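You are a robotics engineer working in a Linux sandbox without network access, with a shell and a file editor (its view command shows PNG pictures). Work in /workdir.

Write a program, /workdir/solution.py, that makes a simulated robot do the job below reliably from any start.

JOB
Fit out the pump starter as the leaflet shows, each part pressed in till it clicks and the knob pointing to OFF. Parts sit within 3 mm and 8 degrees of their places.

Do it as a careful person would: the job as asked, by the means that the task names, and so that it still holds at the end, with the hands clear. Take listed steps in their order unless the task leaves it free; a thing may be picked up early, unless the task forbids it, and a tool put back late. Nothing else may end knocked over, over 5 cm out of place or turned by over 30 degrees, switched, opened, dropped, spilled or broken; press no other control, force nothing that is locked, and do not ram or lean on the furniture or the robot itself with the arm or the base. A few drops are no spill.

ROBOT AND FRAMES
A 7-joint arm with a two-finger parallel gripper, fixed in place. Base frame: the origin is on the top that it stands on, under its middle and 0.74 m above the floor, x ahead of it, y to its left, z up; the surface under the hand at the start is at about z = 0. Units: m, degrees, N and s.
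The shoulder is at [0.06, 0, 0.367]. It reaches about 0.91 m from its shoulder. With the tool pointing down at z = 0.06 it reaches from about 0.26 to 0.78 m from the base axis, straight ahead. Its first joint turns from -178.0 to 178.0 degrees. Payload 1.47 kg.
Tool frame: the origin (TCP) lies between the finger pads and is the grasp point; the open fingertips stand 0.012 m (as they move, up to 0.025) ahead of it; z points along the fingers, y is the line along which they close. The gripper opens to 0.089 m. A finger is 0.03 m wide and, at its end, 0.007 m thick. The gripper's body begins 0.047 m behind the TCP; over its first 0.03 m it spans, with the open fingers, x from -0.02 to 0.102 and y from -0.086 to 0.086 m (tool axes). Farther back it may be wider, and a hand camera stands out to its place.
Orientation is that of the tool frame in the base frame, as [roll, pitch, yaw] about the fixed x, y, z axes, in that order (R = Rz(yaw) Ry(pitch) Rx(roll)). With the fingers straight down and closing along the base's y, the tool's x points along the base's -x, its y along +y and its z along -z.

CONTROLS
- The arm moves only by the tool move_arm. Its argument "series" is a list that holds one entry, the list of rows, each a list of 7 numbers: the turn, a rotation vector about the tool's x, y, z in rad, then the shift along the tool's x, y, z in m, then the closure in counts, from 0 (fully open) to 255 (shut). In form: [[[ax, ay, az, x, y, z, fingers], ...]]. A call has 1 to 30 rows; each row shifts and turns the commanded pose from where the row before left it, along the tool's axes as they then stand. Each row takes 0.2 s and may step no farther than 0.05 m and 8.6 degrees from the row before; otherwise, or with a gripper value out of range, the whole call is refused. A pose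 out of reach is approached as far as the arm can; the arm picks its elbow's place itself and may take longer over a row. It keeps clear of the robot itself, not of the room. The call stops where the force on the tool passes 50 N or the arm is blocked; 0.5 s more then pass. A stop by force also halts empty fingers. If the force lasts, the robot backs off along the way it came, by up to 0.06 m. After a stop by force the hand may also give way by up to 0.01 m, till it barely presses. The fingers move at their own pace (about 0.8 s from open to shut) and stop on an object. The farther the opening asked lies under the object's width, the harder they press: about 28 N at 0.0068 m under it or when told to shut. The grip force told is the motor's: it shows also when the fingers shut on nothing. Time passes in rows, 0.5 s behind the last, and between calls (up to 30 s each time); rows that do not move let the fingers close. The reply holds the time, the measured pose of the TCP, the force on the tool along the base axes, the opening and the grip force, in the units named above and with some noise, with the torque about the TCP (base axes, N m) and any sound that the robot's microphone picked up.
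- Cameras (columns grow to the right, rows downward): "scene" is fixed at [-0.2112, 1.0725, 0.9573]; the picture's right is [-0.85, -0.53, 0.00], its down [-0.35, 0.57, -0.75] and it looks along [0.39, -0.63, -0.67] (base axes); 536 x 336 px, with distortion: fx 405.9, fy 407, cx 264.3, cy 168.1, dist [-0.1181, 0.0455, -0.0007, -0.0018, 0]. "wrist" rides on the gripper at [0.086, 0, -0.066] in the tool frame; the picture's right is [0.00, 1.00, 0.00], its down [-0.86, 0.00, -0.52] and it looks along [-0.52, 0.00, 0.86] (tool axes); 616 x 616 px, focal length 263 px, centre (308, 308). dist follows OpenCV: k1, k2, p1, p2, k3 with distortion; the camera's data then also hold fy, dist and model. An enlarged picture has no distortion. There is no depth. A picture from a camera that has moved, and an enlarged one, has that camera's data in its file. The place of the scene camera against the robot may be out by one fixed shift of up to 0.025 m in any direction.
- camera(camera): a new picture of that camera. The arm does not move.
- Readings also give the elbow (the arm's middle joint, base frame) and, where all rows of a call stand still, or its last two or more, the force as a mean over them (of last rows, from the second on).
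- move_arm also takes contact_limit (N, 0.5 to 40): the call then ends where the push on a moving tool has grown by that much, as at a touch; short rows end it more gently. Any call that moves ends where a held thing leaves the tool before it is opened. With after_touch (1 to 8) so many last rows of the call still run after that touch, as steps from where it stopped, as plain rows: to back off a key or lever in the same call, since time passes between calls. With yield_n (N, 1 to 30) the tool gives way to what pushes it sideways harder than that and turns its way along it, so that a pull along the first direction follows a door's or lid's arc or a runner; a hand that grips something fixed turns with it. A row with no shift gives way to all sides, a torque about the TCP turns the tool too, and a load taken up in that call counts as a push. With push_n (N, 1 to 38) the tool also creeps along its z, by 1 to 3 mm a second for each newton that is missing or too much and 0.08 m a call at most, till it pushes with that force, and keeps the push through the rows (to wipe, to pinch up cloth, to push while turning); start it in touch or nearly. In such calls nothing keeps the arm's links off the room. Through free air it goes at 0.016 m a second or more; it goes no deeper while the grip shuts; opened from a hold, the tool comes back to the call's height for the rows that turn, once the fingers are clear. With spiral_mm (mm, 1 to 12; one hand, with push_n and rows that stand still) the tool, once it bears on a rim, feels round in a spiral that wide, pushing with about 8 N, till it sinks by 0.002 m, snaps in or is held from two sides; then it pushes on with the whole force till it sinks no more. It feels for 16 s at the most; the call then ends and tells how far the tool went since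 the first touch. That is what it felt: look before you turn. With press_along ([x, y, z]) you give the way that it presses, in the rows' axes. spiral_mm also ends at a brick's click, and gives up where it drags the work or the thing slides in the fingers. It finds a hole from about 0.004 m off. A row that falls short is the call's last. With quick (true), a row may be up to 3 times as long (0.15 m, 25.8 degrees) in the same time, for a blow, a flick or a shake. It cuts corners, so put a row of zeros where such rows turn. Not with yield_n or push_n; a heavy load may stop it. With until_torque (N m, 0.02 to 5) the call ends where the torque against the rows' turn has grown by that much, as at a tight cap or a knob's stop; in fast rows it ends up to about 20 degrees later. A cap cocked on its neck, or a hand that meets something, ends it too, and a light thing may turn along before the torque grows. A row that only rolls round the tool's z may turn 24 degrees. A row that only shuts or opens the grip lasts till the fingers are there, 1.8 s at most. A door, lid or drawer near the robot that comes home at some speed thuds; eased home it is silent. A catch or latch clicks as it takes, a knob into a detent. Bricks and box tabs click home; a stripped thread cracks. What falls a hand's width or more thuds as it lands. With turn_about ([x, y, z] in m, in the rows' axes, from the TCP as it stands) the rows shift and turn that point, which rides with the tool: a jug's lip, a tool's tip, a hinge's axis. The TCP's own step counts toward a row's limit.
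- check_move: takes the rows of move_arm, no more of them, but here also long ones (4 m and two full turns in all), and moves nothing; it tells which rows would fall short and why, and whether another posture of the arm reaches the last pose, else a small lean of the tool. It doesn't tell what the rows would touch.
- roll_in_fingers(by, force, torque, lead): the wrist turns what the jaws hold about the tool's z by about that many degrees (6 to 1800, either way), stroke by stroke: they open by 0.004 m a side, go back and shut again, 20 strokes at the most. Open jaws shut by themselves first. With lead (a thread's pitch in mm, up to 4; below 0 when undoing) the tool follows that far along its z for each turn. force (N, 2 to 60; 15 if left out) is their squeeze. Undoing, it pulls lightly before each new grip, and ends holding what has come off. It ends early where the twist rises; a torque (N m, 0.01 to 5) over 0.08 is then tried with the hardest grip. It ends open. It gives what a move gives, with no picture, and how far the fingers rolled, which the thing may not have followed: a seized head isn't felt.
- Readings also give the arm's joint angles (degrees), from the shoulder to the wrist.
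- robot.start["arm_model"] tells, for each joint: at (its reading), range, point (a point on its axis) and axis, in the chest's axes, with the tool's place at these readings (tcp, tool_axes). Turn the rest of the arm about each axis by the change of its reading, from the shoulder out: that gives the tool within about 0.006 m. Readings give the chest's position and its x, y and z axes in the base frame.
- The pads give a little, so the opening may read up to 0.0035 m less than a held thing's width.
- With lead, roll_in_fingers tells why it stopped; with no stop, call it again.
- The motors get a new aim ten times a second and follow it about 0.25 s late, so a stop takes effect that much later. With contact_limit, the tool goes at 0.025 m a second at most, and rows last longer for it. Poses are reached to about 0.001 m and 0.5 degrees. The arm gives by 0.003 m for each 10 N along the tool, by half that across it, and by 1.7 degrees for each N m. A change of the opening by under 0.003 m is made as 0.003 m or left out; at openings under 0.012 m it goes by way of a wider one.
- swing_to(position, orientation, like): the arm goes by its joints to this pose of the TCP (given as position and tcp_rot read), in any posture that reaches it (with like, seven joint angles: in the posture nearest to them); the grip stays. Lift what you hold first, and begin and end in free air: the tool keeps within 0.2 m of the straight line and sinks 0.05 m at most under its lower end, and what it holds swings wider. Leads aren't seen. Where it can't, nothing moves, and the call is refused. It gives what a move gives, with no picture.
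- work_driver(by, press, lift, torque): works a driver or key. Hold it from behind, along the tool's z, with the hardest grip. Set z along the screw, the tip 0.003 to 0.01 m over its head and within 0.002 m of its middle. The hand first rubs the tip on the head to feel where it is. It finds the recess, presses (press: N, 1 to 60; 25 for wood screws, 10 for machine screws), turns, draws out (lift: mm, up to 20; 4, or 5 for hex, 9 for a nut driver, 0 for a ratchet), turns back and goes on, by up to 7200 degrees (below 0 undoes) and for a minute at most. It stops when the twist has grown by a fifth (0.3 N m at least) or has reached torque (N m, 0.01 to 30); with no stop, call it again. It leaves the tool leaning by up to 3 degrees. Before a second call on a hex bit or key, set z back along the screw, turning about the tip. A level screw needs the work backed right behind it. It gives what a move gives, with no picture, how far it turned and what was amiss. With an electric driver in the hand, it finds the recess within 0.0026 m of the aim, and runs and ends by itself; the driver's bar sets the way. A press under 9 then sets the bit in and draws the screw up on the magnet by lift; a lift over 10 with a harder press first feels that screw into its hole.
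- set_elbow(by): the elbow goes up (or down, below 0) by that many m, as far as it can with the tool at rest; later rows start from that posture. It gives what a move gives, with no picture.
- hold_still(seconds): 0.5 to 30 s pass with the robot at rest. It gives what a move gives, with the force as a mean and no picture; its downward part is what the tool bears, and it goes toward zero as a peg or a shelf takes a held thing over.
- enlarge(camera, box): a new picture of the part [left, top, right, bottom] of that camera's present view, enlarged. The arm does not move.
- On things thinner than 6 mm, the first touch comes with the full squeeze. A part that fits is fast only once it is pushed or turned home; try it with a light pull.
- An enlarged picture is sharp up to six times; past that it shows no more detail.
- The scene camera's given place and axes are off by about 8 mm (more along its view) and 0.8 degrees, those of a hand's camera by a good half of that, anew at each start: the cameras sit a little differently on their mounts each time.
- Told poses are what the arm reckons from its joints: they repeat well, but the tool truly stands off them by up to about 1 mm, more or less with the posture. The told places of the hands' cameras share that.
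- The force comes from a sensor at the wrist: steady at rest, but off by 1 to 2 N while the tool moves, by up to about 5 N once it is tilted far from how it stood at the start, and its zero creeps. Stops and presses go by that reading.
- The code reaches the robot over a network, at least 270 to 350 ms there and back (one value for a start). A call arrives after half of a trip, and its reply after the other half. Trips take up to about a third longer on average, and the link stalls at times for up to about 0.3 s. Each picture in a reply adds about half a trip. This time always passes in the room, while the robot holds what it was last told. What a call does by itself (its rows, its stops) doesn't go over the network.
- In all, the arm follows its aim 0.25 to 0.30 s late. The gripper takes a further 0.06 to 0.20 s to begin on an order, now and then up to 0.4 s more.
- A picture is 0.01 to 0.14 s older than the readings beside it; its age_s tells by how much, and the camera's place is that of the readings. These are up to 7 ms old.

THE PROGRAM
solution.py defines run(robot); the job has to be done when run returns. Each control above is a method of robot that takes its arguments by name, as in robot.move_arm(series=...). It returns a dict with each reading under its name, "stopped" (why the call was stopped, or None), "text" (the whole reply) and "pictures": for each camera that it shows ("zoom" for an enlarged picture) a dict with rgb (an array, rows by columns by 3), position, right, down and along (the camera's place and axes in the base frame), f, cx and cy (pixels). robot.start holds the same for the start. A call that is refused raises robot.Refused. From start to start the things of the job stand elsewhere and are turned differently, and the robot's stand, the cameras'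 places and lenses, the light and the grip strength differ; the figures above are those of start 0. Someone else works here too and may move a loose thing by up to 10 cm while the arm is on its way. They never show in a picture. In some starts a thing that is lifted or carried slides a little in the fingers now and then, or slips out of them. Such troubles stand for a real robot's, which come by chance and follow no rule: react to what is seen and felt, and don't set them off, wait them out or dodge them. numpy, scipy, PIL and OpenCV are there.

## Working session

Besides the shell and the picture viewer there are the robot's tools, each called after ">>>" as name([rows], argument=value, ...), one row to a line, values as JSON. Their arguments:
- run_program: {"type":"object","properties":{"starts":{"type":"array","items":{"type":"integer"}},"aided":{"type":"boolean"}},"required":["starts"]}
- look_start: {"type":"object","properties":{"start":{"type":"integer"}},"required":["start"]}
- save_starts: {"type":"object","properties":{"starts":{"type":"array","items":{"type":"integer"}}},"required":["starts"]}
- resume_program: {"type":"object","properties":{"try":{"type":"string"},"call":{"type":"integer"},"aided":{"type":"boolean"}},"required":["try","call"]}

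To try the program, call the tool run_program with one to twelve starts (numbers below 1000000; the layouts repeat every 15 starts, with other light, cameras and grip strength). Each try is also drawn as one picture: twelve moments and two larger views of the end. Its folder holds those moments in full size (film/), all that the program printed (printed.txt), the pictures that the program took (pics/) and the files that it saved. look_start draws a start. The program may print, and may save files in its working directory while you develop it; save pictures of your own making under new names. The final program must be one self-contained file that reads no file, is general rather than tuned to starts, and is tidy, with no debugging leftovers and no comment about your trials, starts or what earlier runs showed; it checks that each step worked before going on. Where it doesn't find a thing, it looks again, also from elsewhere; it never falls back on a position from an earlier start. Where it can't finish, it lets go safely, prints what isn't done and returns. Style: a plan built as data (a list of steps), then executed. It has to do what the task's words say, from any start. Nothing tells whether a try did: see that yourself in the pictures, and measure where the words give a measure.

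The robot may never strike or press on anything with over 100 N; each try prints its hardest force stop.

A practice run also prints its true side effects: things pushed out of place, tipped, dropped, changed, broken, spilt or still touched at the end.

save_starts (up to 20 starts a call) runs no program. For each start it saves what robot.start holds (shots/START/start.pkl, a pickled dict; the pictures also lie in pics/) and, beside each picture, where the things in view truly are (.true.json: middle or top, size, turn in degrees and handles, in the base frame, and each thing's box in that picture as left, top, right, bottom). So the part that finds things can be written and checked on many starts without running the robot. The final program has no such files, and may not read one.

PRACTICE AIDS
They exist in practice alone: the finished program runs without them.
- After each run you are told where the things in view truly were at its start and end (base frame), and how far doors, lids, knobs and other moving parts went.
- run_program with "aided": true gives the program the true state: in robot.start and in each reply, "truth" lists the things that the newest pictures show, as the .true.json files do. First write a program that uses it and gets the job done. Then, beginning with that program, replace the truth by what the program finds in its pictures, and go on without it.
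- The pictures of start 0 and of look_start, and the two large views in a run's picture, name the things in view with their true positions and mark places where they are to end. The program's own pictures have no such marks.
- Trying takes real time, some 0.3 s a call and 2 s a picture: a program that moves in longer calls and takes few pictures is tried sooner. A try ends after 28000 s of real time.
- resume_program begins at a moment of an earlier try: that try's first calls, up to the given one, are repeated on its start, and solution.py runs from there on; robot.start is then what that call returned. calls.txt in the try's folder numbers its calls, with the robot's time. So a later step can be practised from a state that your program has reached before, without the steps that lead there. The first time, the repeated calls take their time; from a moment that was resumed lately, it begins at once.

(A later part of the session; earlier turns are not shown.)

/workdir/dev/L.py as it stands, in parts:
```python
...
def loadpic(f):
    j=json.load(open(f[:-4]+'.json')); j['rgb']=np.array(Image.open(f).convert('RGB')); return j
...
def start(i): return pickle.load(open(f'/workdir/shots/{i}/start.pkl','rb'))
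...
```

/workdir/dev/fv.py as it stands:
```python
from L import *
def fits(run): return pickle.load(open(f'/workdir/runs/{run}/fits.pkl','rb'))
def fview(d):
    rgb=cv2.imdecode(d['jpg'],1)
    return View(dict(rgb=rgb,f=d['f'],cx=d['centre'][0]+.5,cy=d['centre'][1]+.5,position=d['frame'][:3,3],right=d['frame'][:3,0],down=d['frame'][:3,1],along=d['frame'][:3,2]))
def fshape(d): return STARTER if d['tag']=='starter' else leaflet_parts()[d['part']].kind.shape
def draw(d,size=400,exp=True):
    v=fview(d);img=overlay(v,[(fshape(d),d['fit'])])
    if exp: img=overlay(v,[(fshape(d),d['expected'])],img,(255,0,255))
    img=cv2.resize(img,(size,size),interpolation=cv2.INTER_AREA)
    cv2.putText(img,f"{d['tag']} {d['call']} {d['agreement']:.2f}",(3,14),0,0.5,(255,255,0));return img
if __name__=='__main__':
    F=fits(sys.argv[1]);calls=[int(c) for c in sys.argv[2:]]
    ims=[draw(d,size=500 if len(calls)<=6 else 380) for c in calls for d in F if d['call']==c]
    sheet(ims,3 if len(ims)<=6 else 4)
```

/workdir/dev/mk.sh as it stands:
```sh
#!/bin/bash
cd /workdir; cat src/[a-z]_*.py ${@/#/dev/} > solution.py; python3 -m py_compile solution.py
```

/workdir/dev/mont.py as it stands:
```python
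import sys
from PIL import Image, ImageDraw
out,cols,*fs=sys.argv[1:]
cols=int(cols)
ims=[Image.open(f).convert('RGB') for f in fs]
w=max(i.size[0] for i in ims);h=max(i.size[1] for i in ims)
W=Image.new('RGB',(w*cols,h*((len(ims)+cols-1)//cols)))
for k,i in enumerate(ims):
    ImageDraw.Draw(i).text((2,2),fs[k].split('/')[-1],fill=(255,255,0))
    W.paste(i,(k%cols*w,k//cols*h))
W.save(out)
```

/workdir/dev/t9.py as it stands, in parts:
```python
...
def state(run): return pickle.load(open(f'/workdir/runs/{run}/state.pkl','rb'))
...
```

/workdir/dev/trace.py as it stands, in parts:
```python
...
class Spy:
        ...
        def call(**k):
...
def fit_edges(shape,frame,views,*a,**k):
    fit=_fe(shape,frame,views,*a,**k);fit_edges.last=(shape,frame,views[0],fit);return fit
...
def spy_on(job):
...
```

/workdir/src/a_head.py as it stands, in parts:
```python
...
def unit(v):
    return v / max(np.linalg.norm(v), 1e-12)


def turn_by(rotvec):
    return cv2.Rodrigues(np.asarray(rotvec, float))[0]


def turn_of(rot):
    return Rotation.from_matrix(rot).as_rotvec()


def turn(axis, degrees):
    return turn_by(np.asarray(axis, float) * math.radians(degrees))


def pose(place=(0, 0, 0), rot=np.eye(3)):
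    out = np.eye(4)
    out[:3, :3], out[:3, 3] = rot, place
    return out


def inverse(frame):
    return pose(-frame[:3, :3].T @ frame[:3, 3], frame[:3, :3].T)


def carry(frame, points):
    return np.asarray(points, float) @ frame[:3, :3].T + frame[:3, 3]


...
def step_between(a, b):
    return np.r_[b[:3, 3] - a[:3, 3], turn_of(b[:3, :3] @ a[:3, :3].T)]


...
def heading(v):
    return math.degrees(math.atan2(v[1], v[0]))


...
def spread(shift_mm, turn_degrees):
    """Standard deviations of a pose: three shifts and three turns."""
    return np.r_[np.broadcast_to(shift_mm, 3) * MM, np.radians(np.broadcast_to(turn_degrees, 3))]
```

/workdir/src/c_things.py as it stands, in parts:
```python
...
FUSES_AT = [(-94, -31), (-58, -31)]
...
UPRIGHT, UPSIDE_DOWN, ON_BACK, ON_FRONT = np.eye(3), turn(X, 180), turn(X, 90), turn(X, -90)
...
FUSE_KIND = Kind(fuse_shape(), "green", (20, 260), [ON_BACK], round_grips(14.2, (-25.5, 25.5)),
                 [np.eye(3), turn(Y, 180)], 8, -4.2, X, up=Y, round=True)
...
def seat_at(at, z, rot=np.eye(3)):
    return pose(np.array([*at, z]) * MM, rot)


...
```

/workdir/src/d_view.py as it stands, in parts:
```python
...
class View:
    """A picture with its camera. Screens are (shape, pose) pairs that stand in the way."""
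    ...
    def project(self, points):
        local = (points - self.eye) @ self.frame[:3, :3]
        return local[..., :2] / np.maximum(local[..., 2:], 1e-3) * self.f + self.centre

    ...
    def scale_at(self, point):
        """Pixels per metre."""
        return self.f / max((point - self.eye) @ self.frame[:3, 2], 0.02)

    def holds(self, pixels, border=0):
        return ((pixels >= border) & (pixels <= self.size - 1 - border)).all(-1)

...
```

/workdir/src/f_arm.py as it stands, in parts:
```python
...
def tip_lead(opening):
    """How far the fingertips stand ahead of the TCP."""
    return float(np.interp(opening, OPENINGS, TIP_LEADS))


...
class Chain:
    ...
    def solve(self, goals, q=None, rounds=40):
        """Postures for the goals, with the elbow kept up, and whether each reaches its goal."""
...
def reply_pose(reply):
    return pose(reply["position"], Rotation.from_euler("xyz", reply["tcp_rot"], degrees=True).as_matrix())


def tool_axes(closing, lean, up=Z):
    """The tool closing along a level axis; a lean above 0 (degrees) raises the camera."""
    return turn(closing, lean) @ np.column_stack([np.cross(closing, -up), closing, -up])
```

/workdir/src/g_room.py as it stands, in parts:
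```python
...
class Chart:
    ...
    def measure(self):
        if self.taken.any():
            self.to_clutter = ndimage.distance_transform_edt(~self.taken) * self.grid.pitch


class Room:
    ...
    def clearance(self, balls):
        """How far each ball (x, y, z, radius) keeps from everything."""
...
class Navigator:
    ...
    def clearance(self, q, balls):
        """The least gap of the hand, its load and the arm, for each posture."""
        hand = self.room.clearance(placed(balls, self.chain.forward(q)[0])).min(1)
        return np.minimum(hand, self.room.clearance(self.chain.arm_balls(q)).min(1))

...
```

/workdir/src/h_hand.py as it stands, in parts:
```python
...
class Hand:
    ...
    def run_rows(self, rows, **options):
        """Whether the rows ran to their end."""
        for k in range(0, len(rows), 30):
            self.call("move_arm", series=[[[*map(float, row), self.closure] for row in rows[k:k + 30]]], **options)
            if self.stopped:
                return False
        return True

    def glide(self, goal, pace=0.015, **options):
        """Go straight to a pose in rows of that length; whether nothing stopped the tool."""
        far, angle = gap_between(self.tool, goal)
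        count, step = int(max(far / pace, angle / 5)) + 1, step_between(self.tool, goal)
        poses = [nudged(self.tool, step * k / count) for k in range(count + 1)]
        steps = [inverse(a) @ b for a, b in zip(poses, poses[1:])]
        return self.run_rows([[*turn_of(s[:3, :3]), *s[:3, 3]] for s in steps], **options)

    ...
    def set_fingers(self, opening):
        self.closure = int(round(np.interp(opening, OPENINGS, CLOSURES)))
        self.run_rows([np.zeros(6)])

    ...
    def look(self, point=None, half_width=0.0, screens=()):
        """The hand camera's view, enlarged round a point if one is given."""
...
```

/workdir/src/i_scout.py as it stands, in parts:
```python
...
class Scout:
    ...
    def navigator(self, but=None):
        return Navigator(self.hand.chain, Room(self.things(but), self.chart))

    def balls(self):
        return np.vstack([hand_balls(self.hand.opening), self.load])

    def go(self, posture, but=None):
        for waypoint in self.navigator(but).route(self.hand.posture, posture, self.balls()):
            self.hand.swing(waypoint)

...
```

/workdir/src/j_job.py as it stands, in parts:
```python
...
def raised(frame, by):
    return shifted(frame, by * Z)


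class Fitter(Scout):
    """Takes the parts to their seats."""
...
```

View /tmp/a.png

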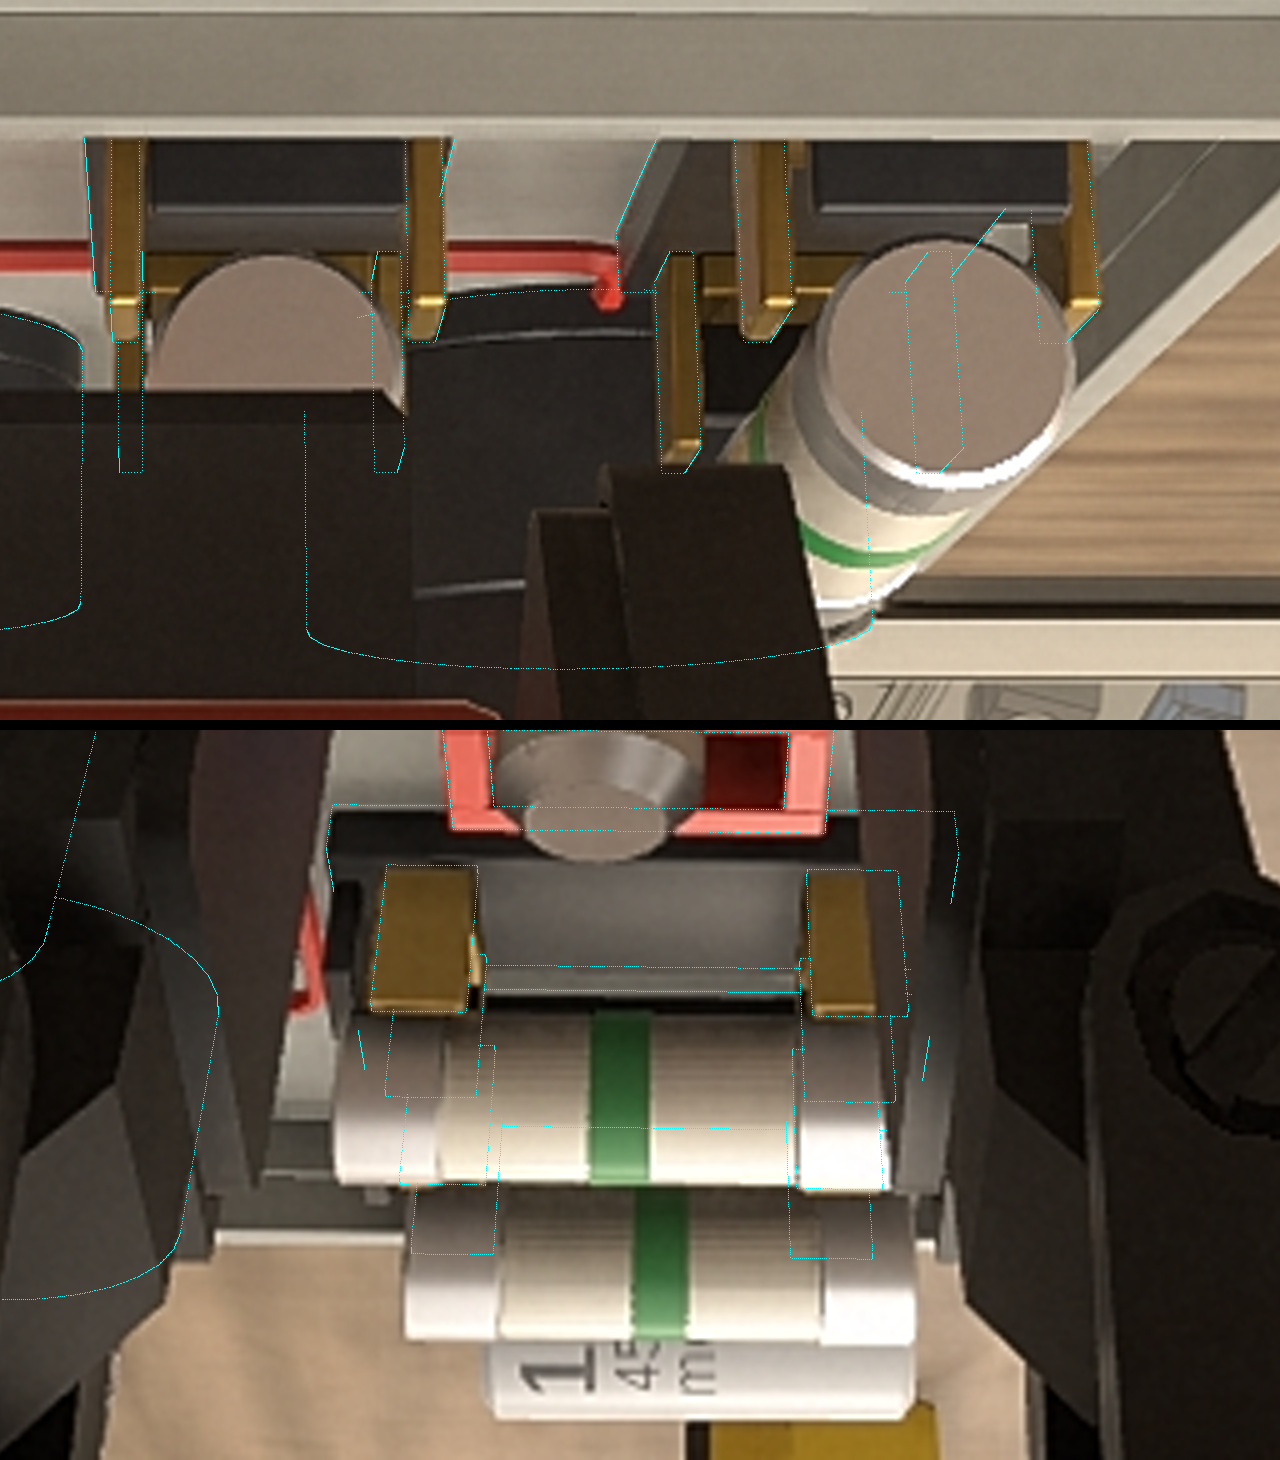

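```bash
cd /workdir/dev; cat > t17.py <<'EOF'
from fv import *
from t9 import state
import glob
st=state('010_start1');B=st['starter']
ims=[]
for f in sorted(glob.glob('/workdir/runs/010_start1/pics/*.png')):
    n=int(f.split('/')[-1][:3])
    if n<340 or n>610: continue
    v=View(loadpic(f),st['mount'])
    p=carry(B,[-0.058,-0.031,0.025]);px=v.project(p)
    if v.holds(px,0) and (p-v.eye)@v.frame[:3,2]>0: print(f[-14:],px,v.scale_at(p),unit(B[:3,:3].T@(v.eye-p)))
EOF
python3 t17.py; grep -n "" ../runs/010_start1/calls.txt | sed -n 255,266p | cut -c1-200
```

```text
s/359_zoom.png [295.82 296.18] 6404.224816127027 [0.05 0.68 0.73]
s/427_zoom.png [321.14 553.93] 4404.253347306771 [ 0.84 -0.01  0.54]
s/432_zoom.png [318.   590.99] 4631.9581167722135 [ 0.91 -0.01  0.42]
s/433_zoom.png [307.52 532.12] 2143.7580733054433 [ 0.91 -0.01  0.42]
s/507_zoom.png [ 62.61 352.2 ] 3279.2778064013482 [0.48 0.54 0.69]
s/554_zoom.png [346.29 195.02] 4113.636654330113 [ 0.02 -0.98  0.21]
s/576_zoom.png [ 43.03 162.14] 6115.404166491459 [0.28 0.56 0.78]
s/581_zoom.png [ 15.98 247.66] 6857.452663050824 [0.3  0.59 0.75]
s/582_zoom.png [170.49 350.38] 3255.9918534482586 [0.3  0.59 0.75]
255:255 374.6 s move_arm
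256:256 377.5 s move_arm
257:257 378.6 s move_arm
258:258 379.7 s move_arm
259:259 380.8 s move_arm
260:260 381.1 s enlarge
261:261 383.1 s move_arm
262:262 383.4 s enlarge
263:263 385.5 s move_arm
264:264 387.3 s swing_to
265:265 389.0 s swing_to
266:266 389.4 s enlarge
```

View /workdir/runs/010_start1/film.png

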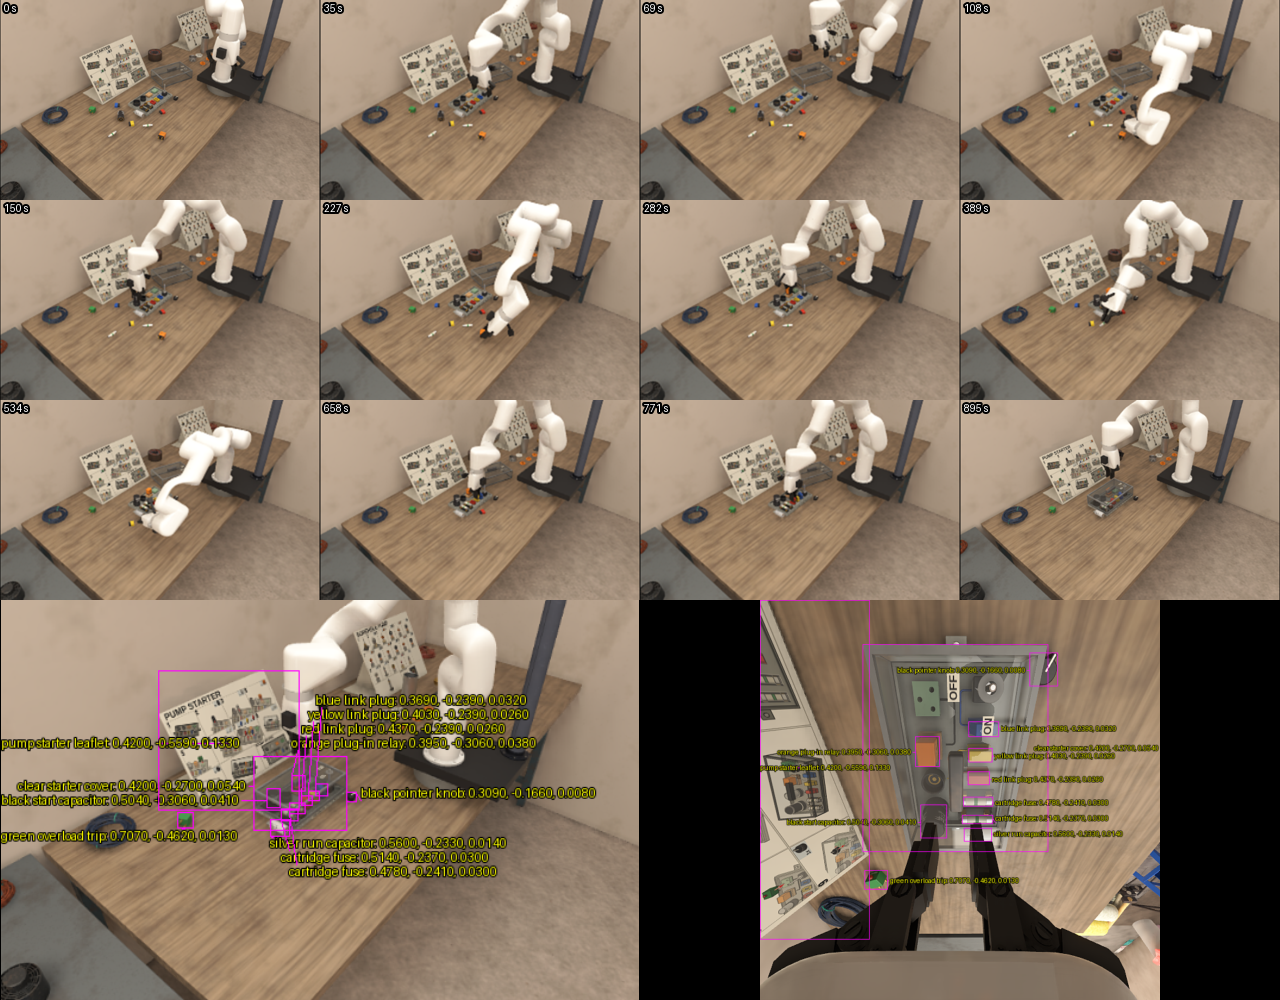

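```bash
cd /workdir/runs/010_start1; grep -E "#(208|210|213|219|220|221|222|240|241) " trace.txt | cut -c1-60; head -3 calls.txt; awk '$2>300 && $2<362' calls.txt | tr '\n' ';'; cat pics/554_zoom.json | head -c 600
```

```text
   #208 t312 move_arm mean force: [0.08, 0.1, 0.16] / joints
   #210 t315 move_arm joints allow a turn about the tool's z
   #213 t319 move_arm joints allow a turn about the tool's z
   #219 t324 move_arm joints allow a turn about the tool's z
   #220 t326 move_arm joints allow a turn about the tool's z
   #221 t327 move_arm joints allow a turn about the tool's z
   #222 t329 move_arm joints allow a turn about the tool's z
   #240 t352 move_arm joints allow a turn about the tool's z
   #241 t354 move_arm mean force: [0.29, 0.33, 0.12] / joint
1 2.6 s swing_to
2 4.5 s swing_to
3 6.5 s swing_to
201 301.8 s swing_to;202 303.8 s swing_to;203 305.7 s swing_to;204 306.0 s enlarge;205 307.4 s move_arm;206 310.3 s move_arm;207 310.6 s enlarge;208 312.4 s move_arm;209 312.8 s enlarge;210 314.9 s move_arm;211 316.6 s swing_to;212 317.0 s enlarge;213 318.9 s move_arm;214 319.9 s move_arm;215 321.0 s move_arm;216 322.1 s move_arm;217 322.5 s enlarge;218 323.1 s enlarge;219 324.4 s move_arm;220 325.5 s move_arm;221 326.6 s move_arm;222 328.9 s move_arm;223 330.2 s move_arm;224 331.5 s move_arm;225 332.8 s move_arm;226 334.1 s move_arm;227 335.3 s move_arm;228 336.6 s move_arm;229 337.9 s move_arm;230 339.2 s move_arm;231 340.5 s move_arm;232 341.8 s move_arm;233 343.1 s move_arm;234 344.4 s move_arm;235 345.6 s move_arm;236 346.9 s move_arm;237 348.2 s move_arm;238 349.5 s move_arm;239 349.9 s enlarge;240 352.2 s move_arm;241 354.3 s move_arm;242 355.8 s move_arm;243 357.5 s move_arm;244 358.8 s swing_to;245 360.8 s swing_to;{"position": [0.4679, 0.0002, 0.0769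], "right": [1.0, -0.0013, 0.0013], "down": [-0.0017, -0.3221, 0.9468], "along": [-0.0007, -0.9468, -0.3221], "f": 1013.0, "cx": 323.4, "cy": 80.8, "age_s": 0.032}
```

```bash
cd /workdir/dev; cat >> trace.py <<'EOF'
def restored(robot,run,closure=0):
    first=pickle.load(open(f'/workdir/shots/{int(run.split("start")[1])%15}/start.pkl','rb'))
    st=pickle.load(open(f'/workdir/runs/{run}/state.pkl','rb'))
    spy=Spy(robot);now=robot.start;spy.start=first
    s=Fitter(spy);spy_on(s)
    s.starter,s.leaflet,s.bench,s.hand.mount=st['starter'],st['leaflet'],st['bench'],st['mount'];s.chart.bare,s.chart.taken=st['bare'],st['taken'];s.chart.measure()
    for p,F in zip(s.parts,st['frames']): p.frame=F
    s.hand.closure=closure;s.hand.call('hold_still',seconds=0.5)
    return s
EOF
cat > e7.py <<'EOF'
def run(robot):
    s=restored(robot,'010_start1',190);h=s.hand;B=s.starter
    def show(tag): print(tag,'tip',carry(inverse(B),carry(h.tool,[0,0,tip_lead(h.opening)]))*1e3,'F',B[:3,:3].T@h.force,'w%.1f'%(h.opening*1e3),[l for l in Spy.last['text'].split('\n') if 'heard' in l or 'stop' in l or 'felt' in l])
    show('start')
    def see():
        exp=B@seat_at(FUSES_AT[0],28,ON_BACK)
        v=h.look(exp[:3,3],0.045);f=fit_edges(FUSE_KIND.shape,exp,[v],spread(4,8),(6,3,1.5,0.7));print('fuse',carry(inverse(B),f.frame[:3,3])*1e3,B[:3,:3].T@f.frame[:3,2],f.agreement)
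    see()
    h.glide(raised(h.tool,0.03));see();h.set_fingers(0)
    h.glide(raised(h.tool,-0.04),0.002,contact_limit=4);show('touch')
    for n in (10,20,30,38):
        h.run_rows([np.zeros(6)]*8,push_n=n);show(n)
    h.run_rows([np.zeros(6)]*8,push_n=38,yield_n=2);show('yield')
    h.glide(raised(h.tool,0.03));see()
EOF
./mk.sh trace.py e7.py
```

```text
(no output)
```

>>> resume_program(try="010_start1", call=241)

```text
start 1: the program ran to its end; ended at 378 s after 13 calls; force stops 0; side effects: none; picture: runs/011_start1/film.png
truly, at the start (base frame, m): black start capacitor middle [0.644, -0.294, 0.018], turned -42.0 degrees; silver run capacitor middle [0.56, -0.233, 0.014], turned 1.0 degrees; orange plug-in relay middle [0.617, -0.033, 0.011], turned -76.0 degrees; green overload trip middle [0.707, -0.462, 0.013], turned -69.0 degrees; cartridge fuse middle [0.599, -0.14, 0.007], turned 47.0 degrees; cartridge fuse middle [0.763, -0.236, 0.007], turned 88.0 degrees; red link plug middle [0.463, -0.151, 0.007], turned -24.0 degrees; yellow link plug middle [0.643, -0.216, 0.007], turned -38.0 degrees; blue link plug middle [0.582, -0.39, 0.007], turned 131.0 degrees; clear starter cover middle [0.126, -0.333, 0.04], turned 160.0 degrees; black pointer knob middle [0.309, -0.166, 0.008], turned 66.0 degrees
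truly, at the end (base frame, m): black start capacitor middle [0.504, -0.306, 0.041], turned 9.0 degrees; silver run capacitor middle [0.56, -0.233, 0.014], turned 1.0 degrees; orange plug-in relay middle [0.395, -0.306, 0.038], turned 0.0 degrees; green overload trip middle [0.707, -0.462, 0.013], turned -69.0 degrees; cartridge fuse middle [0.514, -0.237, 0.026], turned -1.0 degrees; cartridge fuse middle [0.763, -0.236, 0.007], turned 88.0 degrees; red link plug middle [0.463, -0.151, 0.007], turned -24.0 degrees; yellow link plug middle [0.643, -0.216, 0.007], turned -38.0 degrees; blue link plug middle [0.582, -0.39, 0.007], turned 131.0 degrees; clear starter cover middle [0.126, -0.333, 0.04], turned 160.0 degrees; black pointer knob middle [0.309, -0.166, 0.008], turned 66.0 degrees; pump starter leaflet middle [0.42, -0.559, 0.133], turned 180.0 degrees
start tip [-94.29 -33.43  25.48] F [-0.2 -0.3 -0.2] w22.7 []
fuse [-93.8  -30.66  26.68] [ 0.   -1.   -0.04] 0.9044368600682594
fuse [-93.63 -31.2   26.42] [ 0.   -1.   -0.04] 0.9249146757679181
touch tip [-93.65 -33.94  34.81] F [ 0.  -0.2  0.4] w0.0 ["stopped in row 11: the force on the tool changed by as much as was asked; the commanded pose now lies on the row's line, as far along as the tool got"]
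10 tip [-93.66 -33.88  34.21] F [ 3.3 -1.6 10.4] w0.0 []
20 tip [-94.94 -32.67  33.32] F [ 6.  -1.2 19. ] w0.0 []
30 tip [-95.09 -32.7   33.12] F [11.1 -3.3 30. ] w0.0 []
38 tip [-95.25 -32.68  33.03] F [14.8 -4.8 38.1] w0.0 []
yield tip [-94.61 -32.92  32.42] F [ 0.39  3.6  36.5 ] w0.0 []
fuse [-93.66 -31.51  24.95] [-0.01 -1.    0.04] 1.0
```

```bash
cd /workdir/runs/011_start1; ls pics; python3 ../../dev/mont.py /tmp/a.png 3 pics/*zoom.png
```

```text
282_zoom.json
282_zoom.png
284_zoom.json
284_zoom.png
294_zoom.json
294_zoom.png
```

View /tmp/a.png

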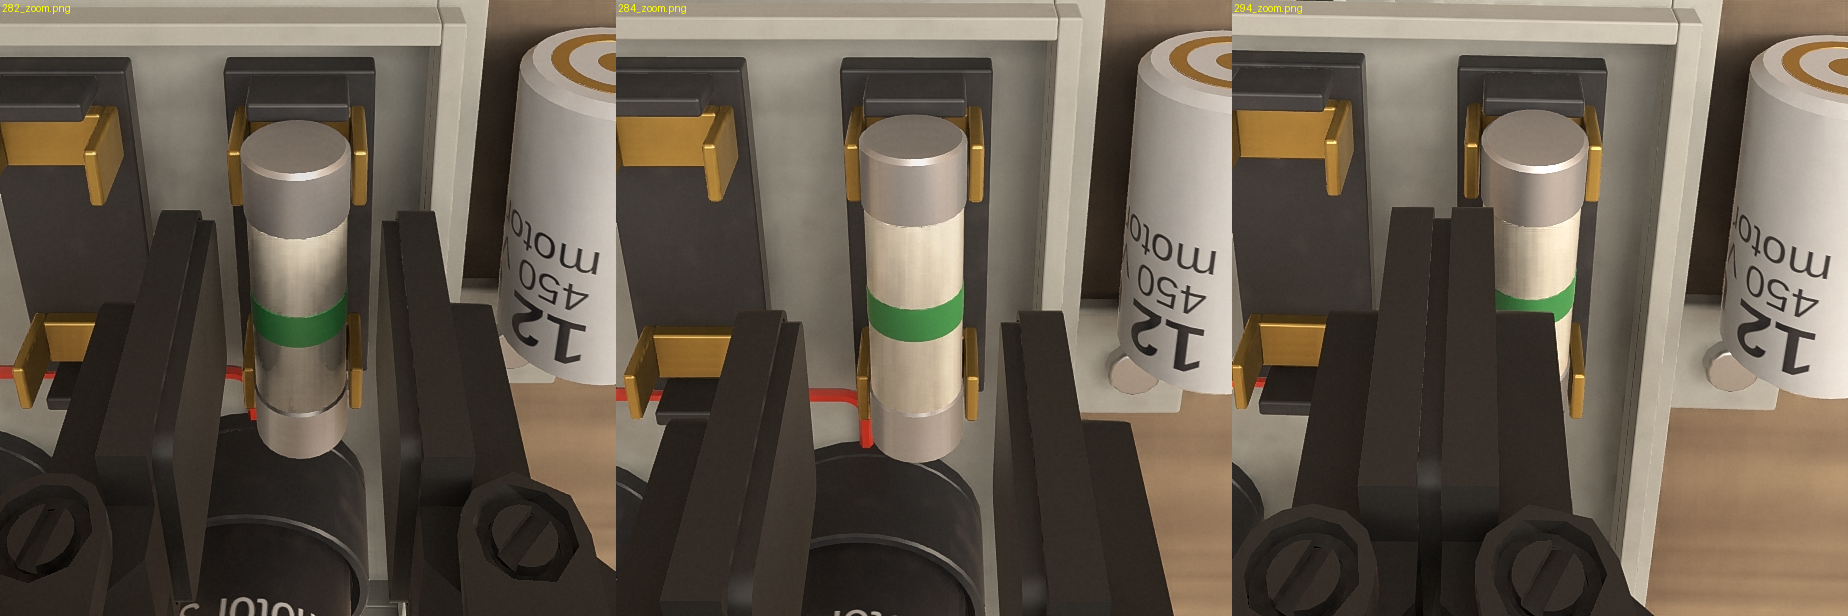

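```bash
cd /workdir/dev; python3 -c "
import json
print(json.dumps(json.load(open('/workdir/shots/1/pics/000_scene.true.json')))[:1500])"
cat > e7.py <<'EOF'
def run(robot):
    s=restored(robot,'010_start1',190);h=s.hand;B=s.starter
    def show(tag): print(tag,'tip',carry(inverse(B),carry(h.tool,[0,0,tip_lead(h.opening)]))*1e3,'F',B[:3,:3].T@h.force,'w%.1f'%(h.opening*1e3),[l for l in Spy.last['text'].split('\n') if 'heard' in l or 'stop' in l or 'felt' in l])
    def see():
        exp=B@seat_at(FUSES_AT[0],28,ON_BACK)
        v=h.look(exp[:3,3],0.045);f=fit_edges(FUSE_KIND.shape,exp,[v],spread(4,8),(6,3,1.5,0.7));print('fuse',carry(inverse(B),f.frame[:3,3])*1e3,B[:3,:3].T@f.frame[:3,2],f.agreement,[t for t in Spy.last['truth'] if 'fuse' in t['name']][:1]);return v
    see()
    h.glide(raised(h.tool,0.08))
    for k in range(4):
        h.call('hold_still',seconds=20);see()
    tgt=carry(B,[-0.094,-0.031,0.02]);vs=[]
    for closing,l in ((Y,45),(-Y,45),(X,45),(-X,45),(Y,20)):
        rot=tool_axes(B[:3,:3]@closing,l);T=pose(tgt-rot@(0.2*turn(Y,-10)@Z+h.camera[:3,3]),rot)
        q,ok=h.chain.solve([T])
        if ok[0] and s.navigator().clearance(q,s.balls())[0]>0.01: s.go(q[0]);vs.append(see())
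    f=fit_edges(FUSE_KIND.shape,B@seat_at(FUSES_AT[0],28,ON_BACK),vs,spread(4,8),(6,3,1.5,0.7));print('all',carry(inverse(B),f.frame[:3,3])*1e3,B[:3,:3].T@f.frame[:3,2],f.agreement)
EOF
./mk.sh trace.py e7.py
```

```text
{"time_s": 0.0, "things": [{"name": "black start capacitor", "centre": [0.644, -0.294, 0.018], "size": [0.036, 0.036, 0.056], "yaw": -42.0, "tilt": 90, "foot_top_z": [0.0, 0.036], "box": [196, 186, 208, 205]}, {"name": "silver run capacitor", "centre": [0.56, -0.233, 0.014], "size": [0.028, 0.028, 0.05], "yaw": 1.0, "tilt": 90, "foot_top_z": [-0.002, 0.03], "box": [226, 184, 242, 198]}, {"name": "orange plug-in relay", "centre": [0.617, -0.033, 0.011], "size": [0.03, 0.023, 0.044], "yaw": -76.0, "tilt": 91, "foot_top_z": [0.0, 0.023], "box": [264, 221, 278, 236]}, {"name": "green overload trip", "centre": [0.707, -0.462, 0.013], "size": [0.032, 0.026, 0.042], "yaw": -69.0, "tilt": 90, "foot_top_z": [0.0, 0.026], "box": [148, 178, 161, 191]}, {"name": "cartridge fuse", "centre": [0.599, -0.14, 0.007], "size": [0.014, 0.051, 0.014], "yaw": 47.0, "tilt": 0, "foot_top_z": [0.0, 0.014], "box": [239, 208, 256, 214]}, {"name": "cartridge fuse", "centre": [0.763, -0.236, 0.007], "size": [0.014, 0.051, 0.014], "yaw": 88.0, "tilt": 0, "foot_top_z": [0.0, 0.014], "box": [180, 219, 196, 233]}, {"name": "red link plug", "centre": [0.463, -0.151, 0.007], "size": [0.014, 0.03, 0.028], "yaw": -24.0, "tilt": 90, "foot_top_z": [0.0, 0.014], "box": [266, 183, 277, 193]}, {"name": "yellow link plug", "centre": [0.643, -0.216, 0.007], "size": [0.014, 0.03, 0.028], "yaw": -38.0, "tilt": 90, "foot_top_z": [0.0, 0.014], "box": [215, 203, 225, 213]}, {"name": "blue link plug", "centre": [0.582, -0.39
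```

>>> resume_program(try="010_start1", call=241, aided=true)

```text
start 1: the program ran to its end; ended at 477 s after 30 calls; force stops 0; side effects: none; picture: runs/012_start1/film.png
truly, at the start (base frame, m): black start capacitor middle [0.644, -0.294, 0.018], turned -42.0 degrees; silver run capacitor middle [0.56, -0.233, 0.014], turned 1.0 degrees; orange plug-in relay middle [0.617, -0.033, 0.011], turned -76.0 degrees; green overload trip middle [0.707, -0.462, 0.013], turned -69.0 degrees; cartridge fuse middle [0.599, -0.14, 0.007], turned 47.0 degrees; cartridge fuse middle [0.763, -0.236, 0.007], turned 88.0 degrees; red link plug middle [0.463, -0.151, 0.007], turned -24.0 degrees; yellow link plug middle [0.643, -0.216, 0.007], turned -38.0 degrees; blue link plug middle [0.582, -0.39, 0.007], turned 131.0 degrees; clear starter cover middle [0.126, -0.333, 0.04], turned 160.0 degrees; black pointer knob middle [0.309, -0.166, 0.008], turned 66.0 degrees
truly, at the end (base frame, m): black start capacitor middle [0.504, -0.306, 0.041], turned 9.0 degrees; silver run capacitor middle [0.56, -0.233, 0.014], turned 1.0 degrees; orange plug-in relay middle [0.395, -0.306, 0.038], turned 0.0 degrees; green overload trip middle [0.707, -0.462, 0.013], turned -69.0 degrees; cartridge fuse middle [0.514, -0.237, 0.03], turned 0.0 degrees; cartridge fuse middle [0.763, -0.236, 0.007], turned 88.0 degrees; red link plug middle [0.554, -0.156, 0.007], turned -22.0 degrees; yellow link plug middle [0.643, -0.216, 0.007], turned -38.0 degrees; blue link plug middle [0.582, -0.39, 0.007], turned 131.0 degrees; clear starter cover middle [0.126, -0.333, 0.04], turned 160.0 degrees; black pointer knob middle [0.309, -0.166, 0.008],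 turned 66.0 degrees; pump starter leaflet middle [0.42, -0.559, 0.133], turned 180.0 degrees
fuse [-93.77 -30.9   26.68] [ 0.   -1.   -0.03] 0.8907849829351536 [{'name': 'cartridge fuse', 'centre': [0.514, -0.237, 0.03], 'size': [0.014, 0.051, 0.014], 'yaw': 0.0, 'tilt': 2, 'foot_top_z': [0.022, 0.037]}]
fuse [-93.81 -31.55  26.36] [ 0.   -1.   -0.03] 0.8839590443686007 [{'name': 'cartridge fuse', 'centre': [0.514, -0.237, 0.03], 'size': [0.014, 0.051, 0.014], 'yaw': 0.0, 'tilt': 2, 'foot_top_z': [0.022, 0.037]}]
fuse [-93.88 -31.71  26.72] [-0.   -1.   -0.03] 0.8809523809523809 [{'name': 'cartridge fuse', 'centre': [0.514, -0.237, 0.03], 'size': [0.014, 0.051, 0.014], 'yaw': 0.0, 'tilt': 2, 'foot_top_z': [0.022, 0.037]}]
fuse [-93.87 -31.73  26.74] [-0.   -1.   -0.03] 0.8775510204081632 [{'name': 'cartridge fuse', 'centre': [0.514, -0.237, 0.03], 'size': [0.014, 0.051, 0.014], 'yaw': 0.0, 'tilt': 2, 'foot_top_z': [0.022, 0.037]}]
fuse [-93.81 -31.52  26.34] [-0.   -1.   -0.03] 0.8839590443686007 [{'name': 'cartridge fuse', 'centre': [0.514, -0.237, 0.03], 'size': [0.014, 0.051, 0.014], 'yaw': 0.0, 'tilt': 2, 'foot_top_z': [0.022, 0.037]}]
fuse [-93.36 -32.9   30.12] [-0.03 -1.   -0.04] 0.9187279151943463 [{'name': 'cartridge fuse', 'centre': [0.514, -0.237, 0.03], 'size': [0.014, 0.051, 0.014], 'yaw': 0.0, 'tilt': 2, 'foot_top_z': [0.022, 0.037]}]
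fuse [-94.11 -30.69  25.04] [-0.   -1.   -0.04] 0.9084745762711864 [{'name': 'cartridge fuse', 'centre': [0.514, -0.237, 0.03], 'size': [0.014, 0.051, 0.014], 'yaw': 0.0, 'tilt': 2, 'foot_top_z': [0.022, 0.037]}]
fuse [-94.18 -33.66  27.4 ] [ 0.01 -1.    0.06] 0.7937062937062938 [{'name': 'cartridge fuse', 'centre': [0.514, -0.237, 0.03], 'size': [0.014, 0.051, 0.014], 'yaw': 0.0, 'tilt': 2, 'foot_top_z': [0.022, 0.037]}]
all [-94.   -33.19  28.87] [ 0. -1.  0.] 0.8393285371702638
```

```bash
cd /workdir/dev; cat > t18.py <<'EOF'
from fv import *
from t9 import state
st=state('010_start1');F=fits('010_start1');m=st['mount'];M=pose(m[:3],turn_by(m[3:]))
s0=start(1);cam=inverse(reply_pose(s0))@View(s0['pictures']['wrist']).told
print(cam, m[:3]*1e3,np.degrees(m[3:]))
def md(s): return np.r_[s[:3]*1e3,np.degrees(s[3:])]
for d in F:
    T=d['frame']@inverse(M)@inverse(cam)
    if d['tag']=='hold':
        H=inverse(T)@d['fit'];c=carry(H,fshape(d).middle)*1e3
        print(d['call'],d['part'],md(step_between(np.eye(4),inverse(d['tool'])@T)),'mid',c,'a%.2f'%d['agreement'])
    elif d['tag']=='confirm':
        H=inverse(T)@d['fit'];c=carry(H,fshape(d).middle)*1e3
        if c[2]<40: print(d['call'],d['part'],md(step_between(np.eye(4),inverse(d['tool'])@T)),'MID',c,'a%.2f'%d['agreement'])
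EOF
python3 t18.py
```

```text
[[-0.   -0.86 -0.52  0.09]
 [ 1.   -0.   -0.   -0.  ]
 [-0.   -0.52  0.86 -0.07]
 [ 0.    0.    0.    1.  ]] [ 3.93 -1.27 -1.22] [-0.43  0.13 -0.16]
65 0 [ 1.42  1.09 -0.58 -0.02  0.01 -0.04] MID [-2.56 -1.35 15.19] a0.88
67 0 [ 1.31  1.01 -0.78  0.    0.05 -0.09] mid [-0.93 -1.77 14.41] a0.89
73 0 [-0.21  1.56  1.12 -0.04 -0.08 -0.1 ] mid [ 0.08 -1.89 13.85] a0.96
90 0 [ 1.26  0.99 -0.04  0.01  0.05 -0.07] MID [-1.09 -0.62 22.98] a1.00
92 0 [ 1.12  1.04 -0.46  0.06  0.07  0.01] mid [-1.24 -1.92 23.08] a0.98
96 0 [-0.36  1.02 -0.56 -0.03  0.03 -0.21] mid [-1.27 -1.95 23.07] a0.97
101 0 [ 0.46 -0.07 -0.28  0.05 -0.01 -0.02] mid [-1.37 -1.82 23.13] a0.90
123 0 [ 0.08  0.33 -0.19 -0.02 -0.02 -0.01] mid [-0.81 -1.97 22.81] a0.68
139 2 [-0.72  3.58 -1.05 -0.02  0.11 -0.07] MID [-2.71 -3.15 24.12] a1.00
141 2 [-0.96  3.45 -1.05  0.08  0.03 -0.07] mid [-3.63 -2.08 25.16] a0.83
147 2 [-1.11  0.83  0.56 -0.12  0.07 -0.06] mid [-3.22 -1.68 24.82] a0.95
163 2 [-1.24  3.   -0.09 -0.04  0.07  0.  ] MID [ 0.88 -3.25 21.97] a1.00
165 2 [-1.29  2.98 -0.22  0.04  0.05 -0.04] mid [ 0.82 -2.03 22.14] a1.00
168 2 [-0.52  3.73  0.38  0.07 -0.02 -0.12] mid [ 0.9  -2.03 22.06] a1.00
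173 2 [-0.54  3.01 -0.83 -0.11  0.11 -0.06] mid [ 0.97 -1.89 21.98] a1.00
195 2 [-0.3   3.04 -0.04  0.06  0.01 -0.08] mid [ 0.97 -1.9  21.9 ] a0.87
207 4 [-0.89  0.59 -0.34  0.01  0.01 -0.02] MID [ 0.06 -0.24 21.91] a0.92
209 4 [-1.11  0.66 -0.25  0.   -0.   -0.03] mid [-0.44 -1.66 22.6 ] a0.79
212 4 [-1.42  1.6  -0.01 -0.04  0.03 -0.17] mid [-0.82 -2.17 22.97] a0.82
217 4 [-1.82  1.88 -0.69  0.06 -0.08 -0.07] mid [-0.98 -2.1  23.15] a0.87
239 4 [-1.74  1.77 -0.3   0.03  0.02 -0.09] mid [-0.92 -2.02 23.08] a0.85
260 5 [-0.63  3.25 -0.72  0.03  0.   -0.05] MID [ 0.13 -3.53 34.23] a0.76
262 5 [-0.71  3.15 -0.66  0.03 -0.   -0.05] mid [ 0.31 -3.25 34.29] a0.67
266 5 [-0.36  2.7  -0.08  0.03  0.01 -0.07] mid [-0.39 -2.91 35.5 ] a0.62
282 5 [-0.6   3.3  -0.08 -0.02  0.01 -0.09] MID [-1.33 -3.64 21.1 ] a0.91
284 5 [-0.41  3.42 -0.3  -0.03  0.1  -0.09] mid [-2.49 -2.31 22.47] a0.64
289 5 [ 1.51  1.68 -0.36  0.07  0.09  0.02] mid [-2.71 -1.55 22.49] a0.80
294 5 [ 1.85  1.83 -0.24  0.01  0.01 -0.05] mid [-1.99 -1.9  21.83] a0.97
316 5 [ 1.55  2.02 -0.22  0.07 -0.01 -0.  ] mid [-1.89 -1.97 21.78] a0.97
330 6 [ 1.41  0.64 -0.49  0.02  0.01 -0.04] MID [-0.87 -0.33 20.11] a1.00
332 6 [ 1.34  0.71 -0.29  0.04  0.01 -0.04] mid [-1.53 -1.91 20.92] a0.99
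335 6 [ 1.99  1.12 -0.35  0.05  0.21 -0.08] mid [-2.67 -2.01 22.01] a1.00
350 6 [-0.14  3.58  0.16 -0.04 -0.03 -0.07] MID [-0.06 -3.76 28.53] a1.00
352 6 [-0.09  3.7   0.03 -0.04  0.08 -0.08] mid [ 0.47 -3.82 28.57] a0.62
358 6 [-0.13  1.61  1.11  0.05  0.12 -0.01] mid [ 0.36 -1.89 28.01] a1.00
375 6 [ 1.11  1.51 -0.02  0.01 -0.05 -0.05] MID [-0.8  -1.14 24.83] a1.00
377 6 [ 1.42  1.44  0.08  0.02  0.05 -0.06] mid [-0.34 -1.81 24.34] a1.00
381 6 [-0.51 -0.03 -0.11  0.05  0.19 -0.06] mid [ 0.29 -0.19 24.11] a0.88
386 6 [ 0.05  0.01 -0.05  0.02  0.04 -0.03] mid [-0.48 -0.77 24.56] a0.57
408 6 [-0.03 -0.11 -0.08  0.05  0.   -0.02] mid [-0.43 -0.68 23.51] a0.42
422 7 [ 0.14  3.11  0.5   0.02  0.03 -0.02] MID [-7.63 -3.07 27.72] a1.00
424 7 [ 0.26  3.08  0.32  0.02  0.07 -0.02] mid [-6.91 -2.02 27.99] a0.89
430 7 [-0.82  0.93  0.5   0.02  0.09 -0.09] mid [-8.08  0.08 29.65] a0.72
444 7 [-0.47  3.93 -0.09 -0.03  0.01 -0.04] MID [ 0.67 -3.35 25.3 ] a0.94
446 7 [-0.69  3.33  0.02 -0.04  0.01 -0.06] mid [-0.88 -2.   26.44] a1.00
451 7 [ 1.54  1.61 -0.2   0.05  0.03  0.51] mid [-0.44 -0.48 25.97] a0.63
456 7 [ 1.26  1.92 -0.05  0.06  0.02 -0.05] mid [-0.12 -1.04 25.66] a0.82
478 7 [ 1.6   1.74  0.06  0.06  0.03 -0.07] mid [-0.22 -1.08 25.25] a0.59
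493 8 [-0.51  3.14 -0.01  0.02 -0.02 -0.04] MID [-5.97 -2.83 29.74] a1.00
495 8 [-0.33  3.49  0.05  0.03  0.09 -0.03] mid [-6.4  -2.3  30.79] a0.82
503 8 [-1.31  1.32  0.47  0.03  0.06 -0.02] mid [-5.47 -0.12 29.7 ] a0.76
518 8 [-0.56  3.28 -0.1  -0.01  0.04 -0.07] MID [-0.27 -3.61 26.  ] a1.00
520 8 [-0.37  3.29 -0.32 -0.02  0.03 -0.07] mid [-0.94 -1.99 26.71] a0.99
524 8 [ 1.65  2.27 -0.17  0.03  0.06  0.03] mid [-0.7  -1.55 26.37] a0.91
529 8 [ 1.32  2.03 -0.26  0.12  0.    0.01] mid [-0.01 -1.69 25.72] a1.00
551 8 [ 1.09  2.   -0.41 -0.02  0.05 -0.03] mid [ 0.11 -1.72 25.4 ] a0.68
567 9 [-0.55  0.15 -0.01  0.08 -0.04 -0.09] mid [ 2.77 -1.08 53.78] a0.52
571 9 [ 0.13  0.16  0.1  -0.05  0.04 -0.05] mid [ 2.89 -1.91 52.2 ] a0.91
576 9 [ 0.07  0.13 -0.43  0.06  0.05 -0.06] mid [ 2.9  -1.93 52.23] a0.94
601 9 [ 0.14  0.18 -0.49 -0.01  0.01 -0.06] mid [ 2.94 -2.01 52.13] a0.93
```

```bash
cd /workdir/dev; cat > t18.py <<'EOF'
from fv import *
from t9 import state
st=state('010_start1');F=fits('010_start1');m=st['mount'];M=pose(m[:3],turn_by(m[3:]))
s0=start(1);cam=inverse(reply_pose(s0))@View(s0['pictures']['wrist']).told
np.set_printoptions(precision=2)
print(cam[:3,3]*1e3, s0['position'],s0['pictures']['wrist']['position'])
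for i in range(15):
    s=start(i);c=inverse(reply_pose(s))@View(s['pictures']['wrist']).told;print(i,c[:3,3]*1e3,np.degrees(turn_of(c[:3,:3]@cam[:3,:3].T)),end=' | ')
print()
A=[];b=[]
for d in F:
    C=d['frame']@inverse(M);T=d['tool']
    A.append(np.c_[T[:3,:3],np.eye(3)]);b.append(C[:3,3]-T[:3,3])
x=np.linalg.lstsq(np.vstack(A),np.concatenate(b),rcond=None)[0];print(x*1e3)
for d,a,bb in list(zip(F,A,b))[::2]:
    T=d['tool'];print(d['call'],(bb-T[:3,:3]@x[:3])*1e3,T[:3,3],'yaw %.0f lean %.0f'%(heading(T[:3,1]),math.degrees(math.asin(T[2,0]))))
EOF
python3 t18.py
```

```text
[ 86.6  -1.7 -65.6] [0.4324, 0.1426, 0.3651] [0.35 0.14 0.43]
0 [ 84.9  -0.9 -65.8] [ 0.03  0.   -0.04] | 1 [ 86.6  -1.7 -65.6] [0. 0. 0.] | 2 [ 86.79  -1.45 -65.75] [-0.02  0.07 -0.11] | 3 [ 87.28   0.85 -65.95] [ 0.06  0.17 -0.01] | 4 [ 86.79   1.47 -66.  ] [-0.04  0.07  0.03] | 5 [ 88.     0.15 -65.9 ] [-0.02  0.   -0.07] | 6 [ 85.6   1.5 -65.7] [ 0.08  0.01 -0.01] | 7 [ 86.3  -1.1 -65.8] [-0.01 -0.   -0.11] | 8 [ 86.01   1.08 -65.85] [ 0.01  0.11 -0.05] | 9 [ 85.39  -1.03 -65.85] [-0.08  0.04 -0.12] | 10 [ 87.8   0.  -65.8] [ 0.15  0.04 -0.05] | 11 [ 84.9   -0.46 -65.8 ] [ 0.08 -0.03 -0.  ] | 12 [ 84.8   -0.55 -65.9 ] [ 0.02  0.03 -0.08] | 13 [ 84.9    0.25 -65.6 ] [-0.08  0.    0.03] | 14 [ 87.    -1.15 -65.8 ] [-0.01  0.1  -0.03] | 
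[ 86.4    0.02 -66.25  -0.3   -1.58  -0.41]
59 [-0.64 -1.62 -0.23] [ 0.64 -0.3   0.08] yaw 137 lean -25
67 [-0.33 -1.6  -0.44] [ 0.64 -0.3   0.03] yaw 137 lean -25
84 [-0.42 -1.49 -0.25] [ 0.52 -0.07  0.1 ] yaw 135 lean -0
92 [-0.39 -1.32 -0.09] [ 0.52 -0.07  0.05] yaw 138 lean -0
101 [-0.72 -1.75 -0.38] [ 0.5  -0.31  0.08] yaw 88 lean -1
123 [-0.34 -1.42 -0.49] [ 0.5  -0.31  0.06] yaw 88 lean -1
139 [-0.39 -1.88 -0.22] [ 0.6  -0.04  0.03] yaw -76 lean 56
147 [-0.25 -1.81 -0.33] [ 0.6  -0.02  0.09] yaw 30 lean -35
163 [-0.35 -1.63 -0.45] [ 0.61 -0.03  0.04] yaw -60 lean 0
168 [-0.3  -1.91 -1.05] [ 0.39 -0.31  0.09] yaw -90 lean 0
174 [-0.46 -0.97  0.16] [ 0.39 -0.31  0.07] yaw -90 lean 0
204 [-0.5  -1.94 -0.5 ] [ 0.6  -0.14  0.08] yaw 46 lean -0
209 [-0.09 -1.42 -0.4 ] [ 0.6  -0.14  0.03] yaw 47 lean 0
217 [ 0.12 -1.53 -0.12] [ 0.51 -0.24  0.05] yaw -0 lean 2
239 [-0.07 -1.54 -0.41] [ 0.51 -0.24  0.05] yaw -0 lean 3
254 [-0.51 -1.57 -0.59] [ 0.83 -0.24  0.08] yaw -92 lean 45
262 [-0.43 -1.37 -0.36] [ 0.83 -0.24  0.03] yaw -92 lean 45
276 [-0.48 -1.73 -0.6 ] [ 0.64 -0.13  0.08] yaw -90 lean 0
284 [-0.31 -1.53 -0.2 ] [ 0.64 -0.13  0.03] yaw -89 lean 0
294 [-0.07 -2.05 -0.34] [ 0.48 -0.24  0.05] yaw 179 lean 1
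316 [-0.39 -1.77 -0.39] [ 0.48 -0.24  0.05] yaw 179 lean 2
330 [-0.49 -1.88 -0.15] [ 0.58 -0.39  0.03] yaw 130 lean -0
335 [ 0.66 -1.96  0.  ] [ 0.59 -0.15  0.08] yaw 180 lean -0
350 [-0.36 -1.7  -0.79] [ 0.61 -0.15  0.03] yaw -91 lean -29
358 [-0.61 -1.19 -0.85] [ 0.61 -0.13  0.08] yaw 150 lean 60
375 [-0.46 -1.32 -0.7 ] [ 0.6  -0.15  0.04] yaw 149 lean 0
381 [ 0.53 -1.79 -0.25] [ 0.37 -0.24  0.09] yaw 90 lean -0
387 [-0.15 -1.74 -0.54] [ 0.37 -0.24  0.06] yaw 90 lean -6
418 [-0.02 -1.46 -1.09] [ 0.63 -0.21  0.08] yaw -128 lean 55
424 [-0.09 -1.65 -0.19] [ 0.63 -0.21  0.03] yaw -128 lean 55
438 [-0.4  -1.51 -0.85] [ 0.63 -0.18  0.09] yaw -90 lean 0
446 [-0.5  -1.46 -0.65] [ 0.63 -0.18  0.04] yaw -90 lean 0
456 [-0.18 -1.45 -0.54] [ 0.4  -0.24  0.07] yaw -180 lean 1
478 [-0.   -1.76 -0.65] [ 0.4  -0.24  0.05] yaw 180 lean 0
493 [-0.27 -1.39 -0.65] [ 0.45 -0.14  0.03] yaw -114 lean 50
503 [-0.4  -1.56 -0.02] [ 0.47 -0.11  0.08] yaw -0 lean -40
518 [-0.41 -1.43 -0.5 ] [ 0.47 -0.13  0.04] yaw -90 lean -0
524 [-0.63 -1.79 -0.4 ] [ 0.44 -0.24  0.09] yaw -180 lean -0
530 [-0.56 -1.53 -0.23] [ 0.44 -0.24  0.07] yaw -180 lean 2
559 [-0.18 -0.95 -0.3 ] [ 0.13 -0.34  0.14] yaw 69 lean -0
567 [-0.27 -1.62 -0.7 ] [ 0.13 -0.34  0.09] yaw 70 lean 0
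576 [-0.2  -1.61 -0.15] [ 0.42 -0.27  0.18] yaw 90 lean 1
601 [-0.33 -1.64 -0.15] [ 0.42 -0.27  0.11] yaw 90 lean 0
```

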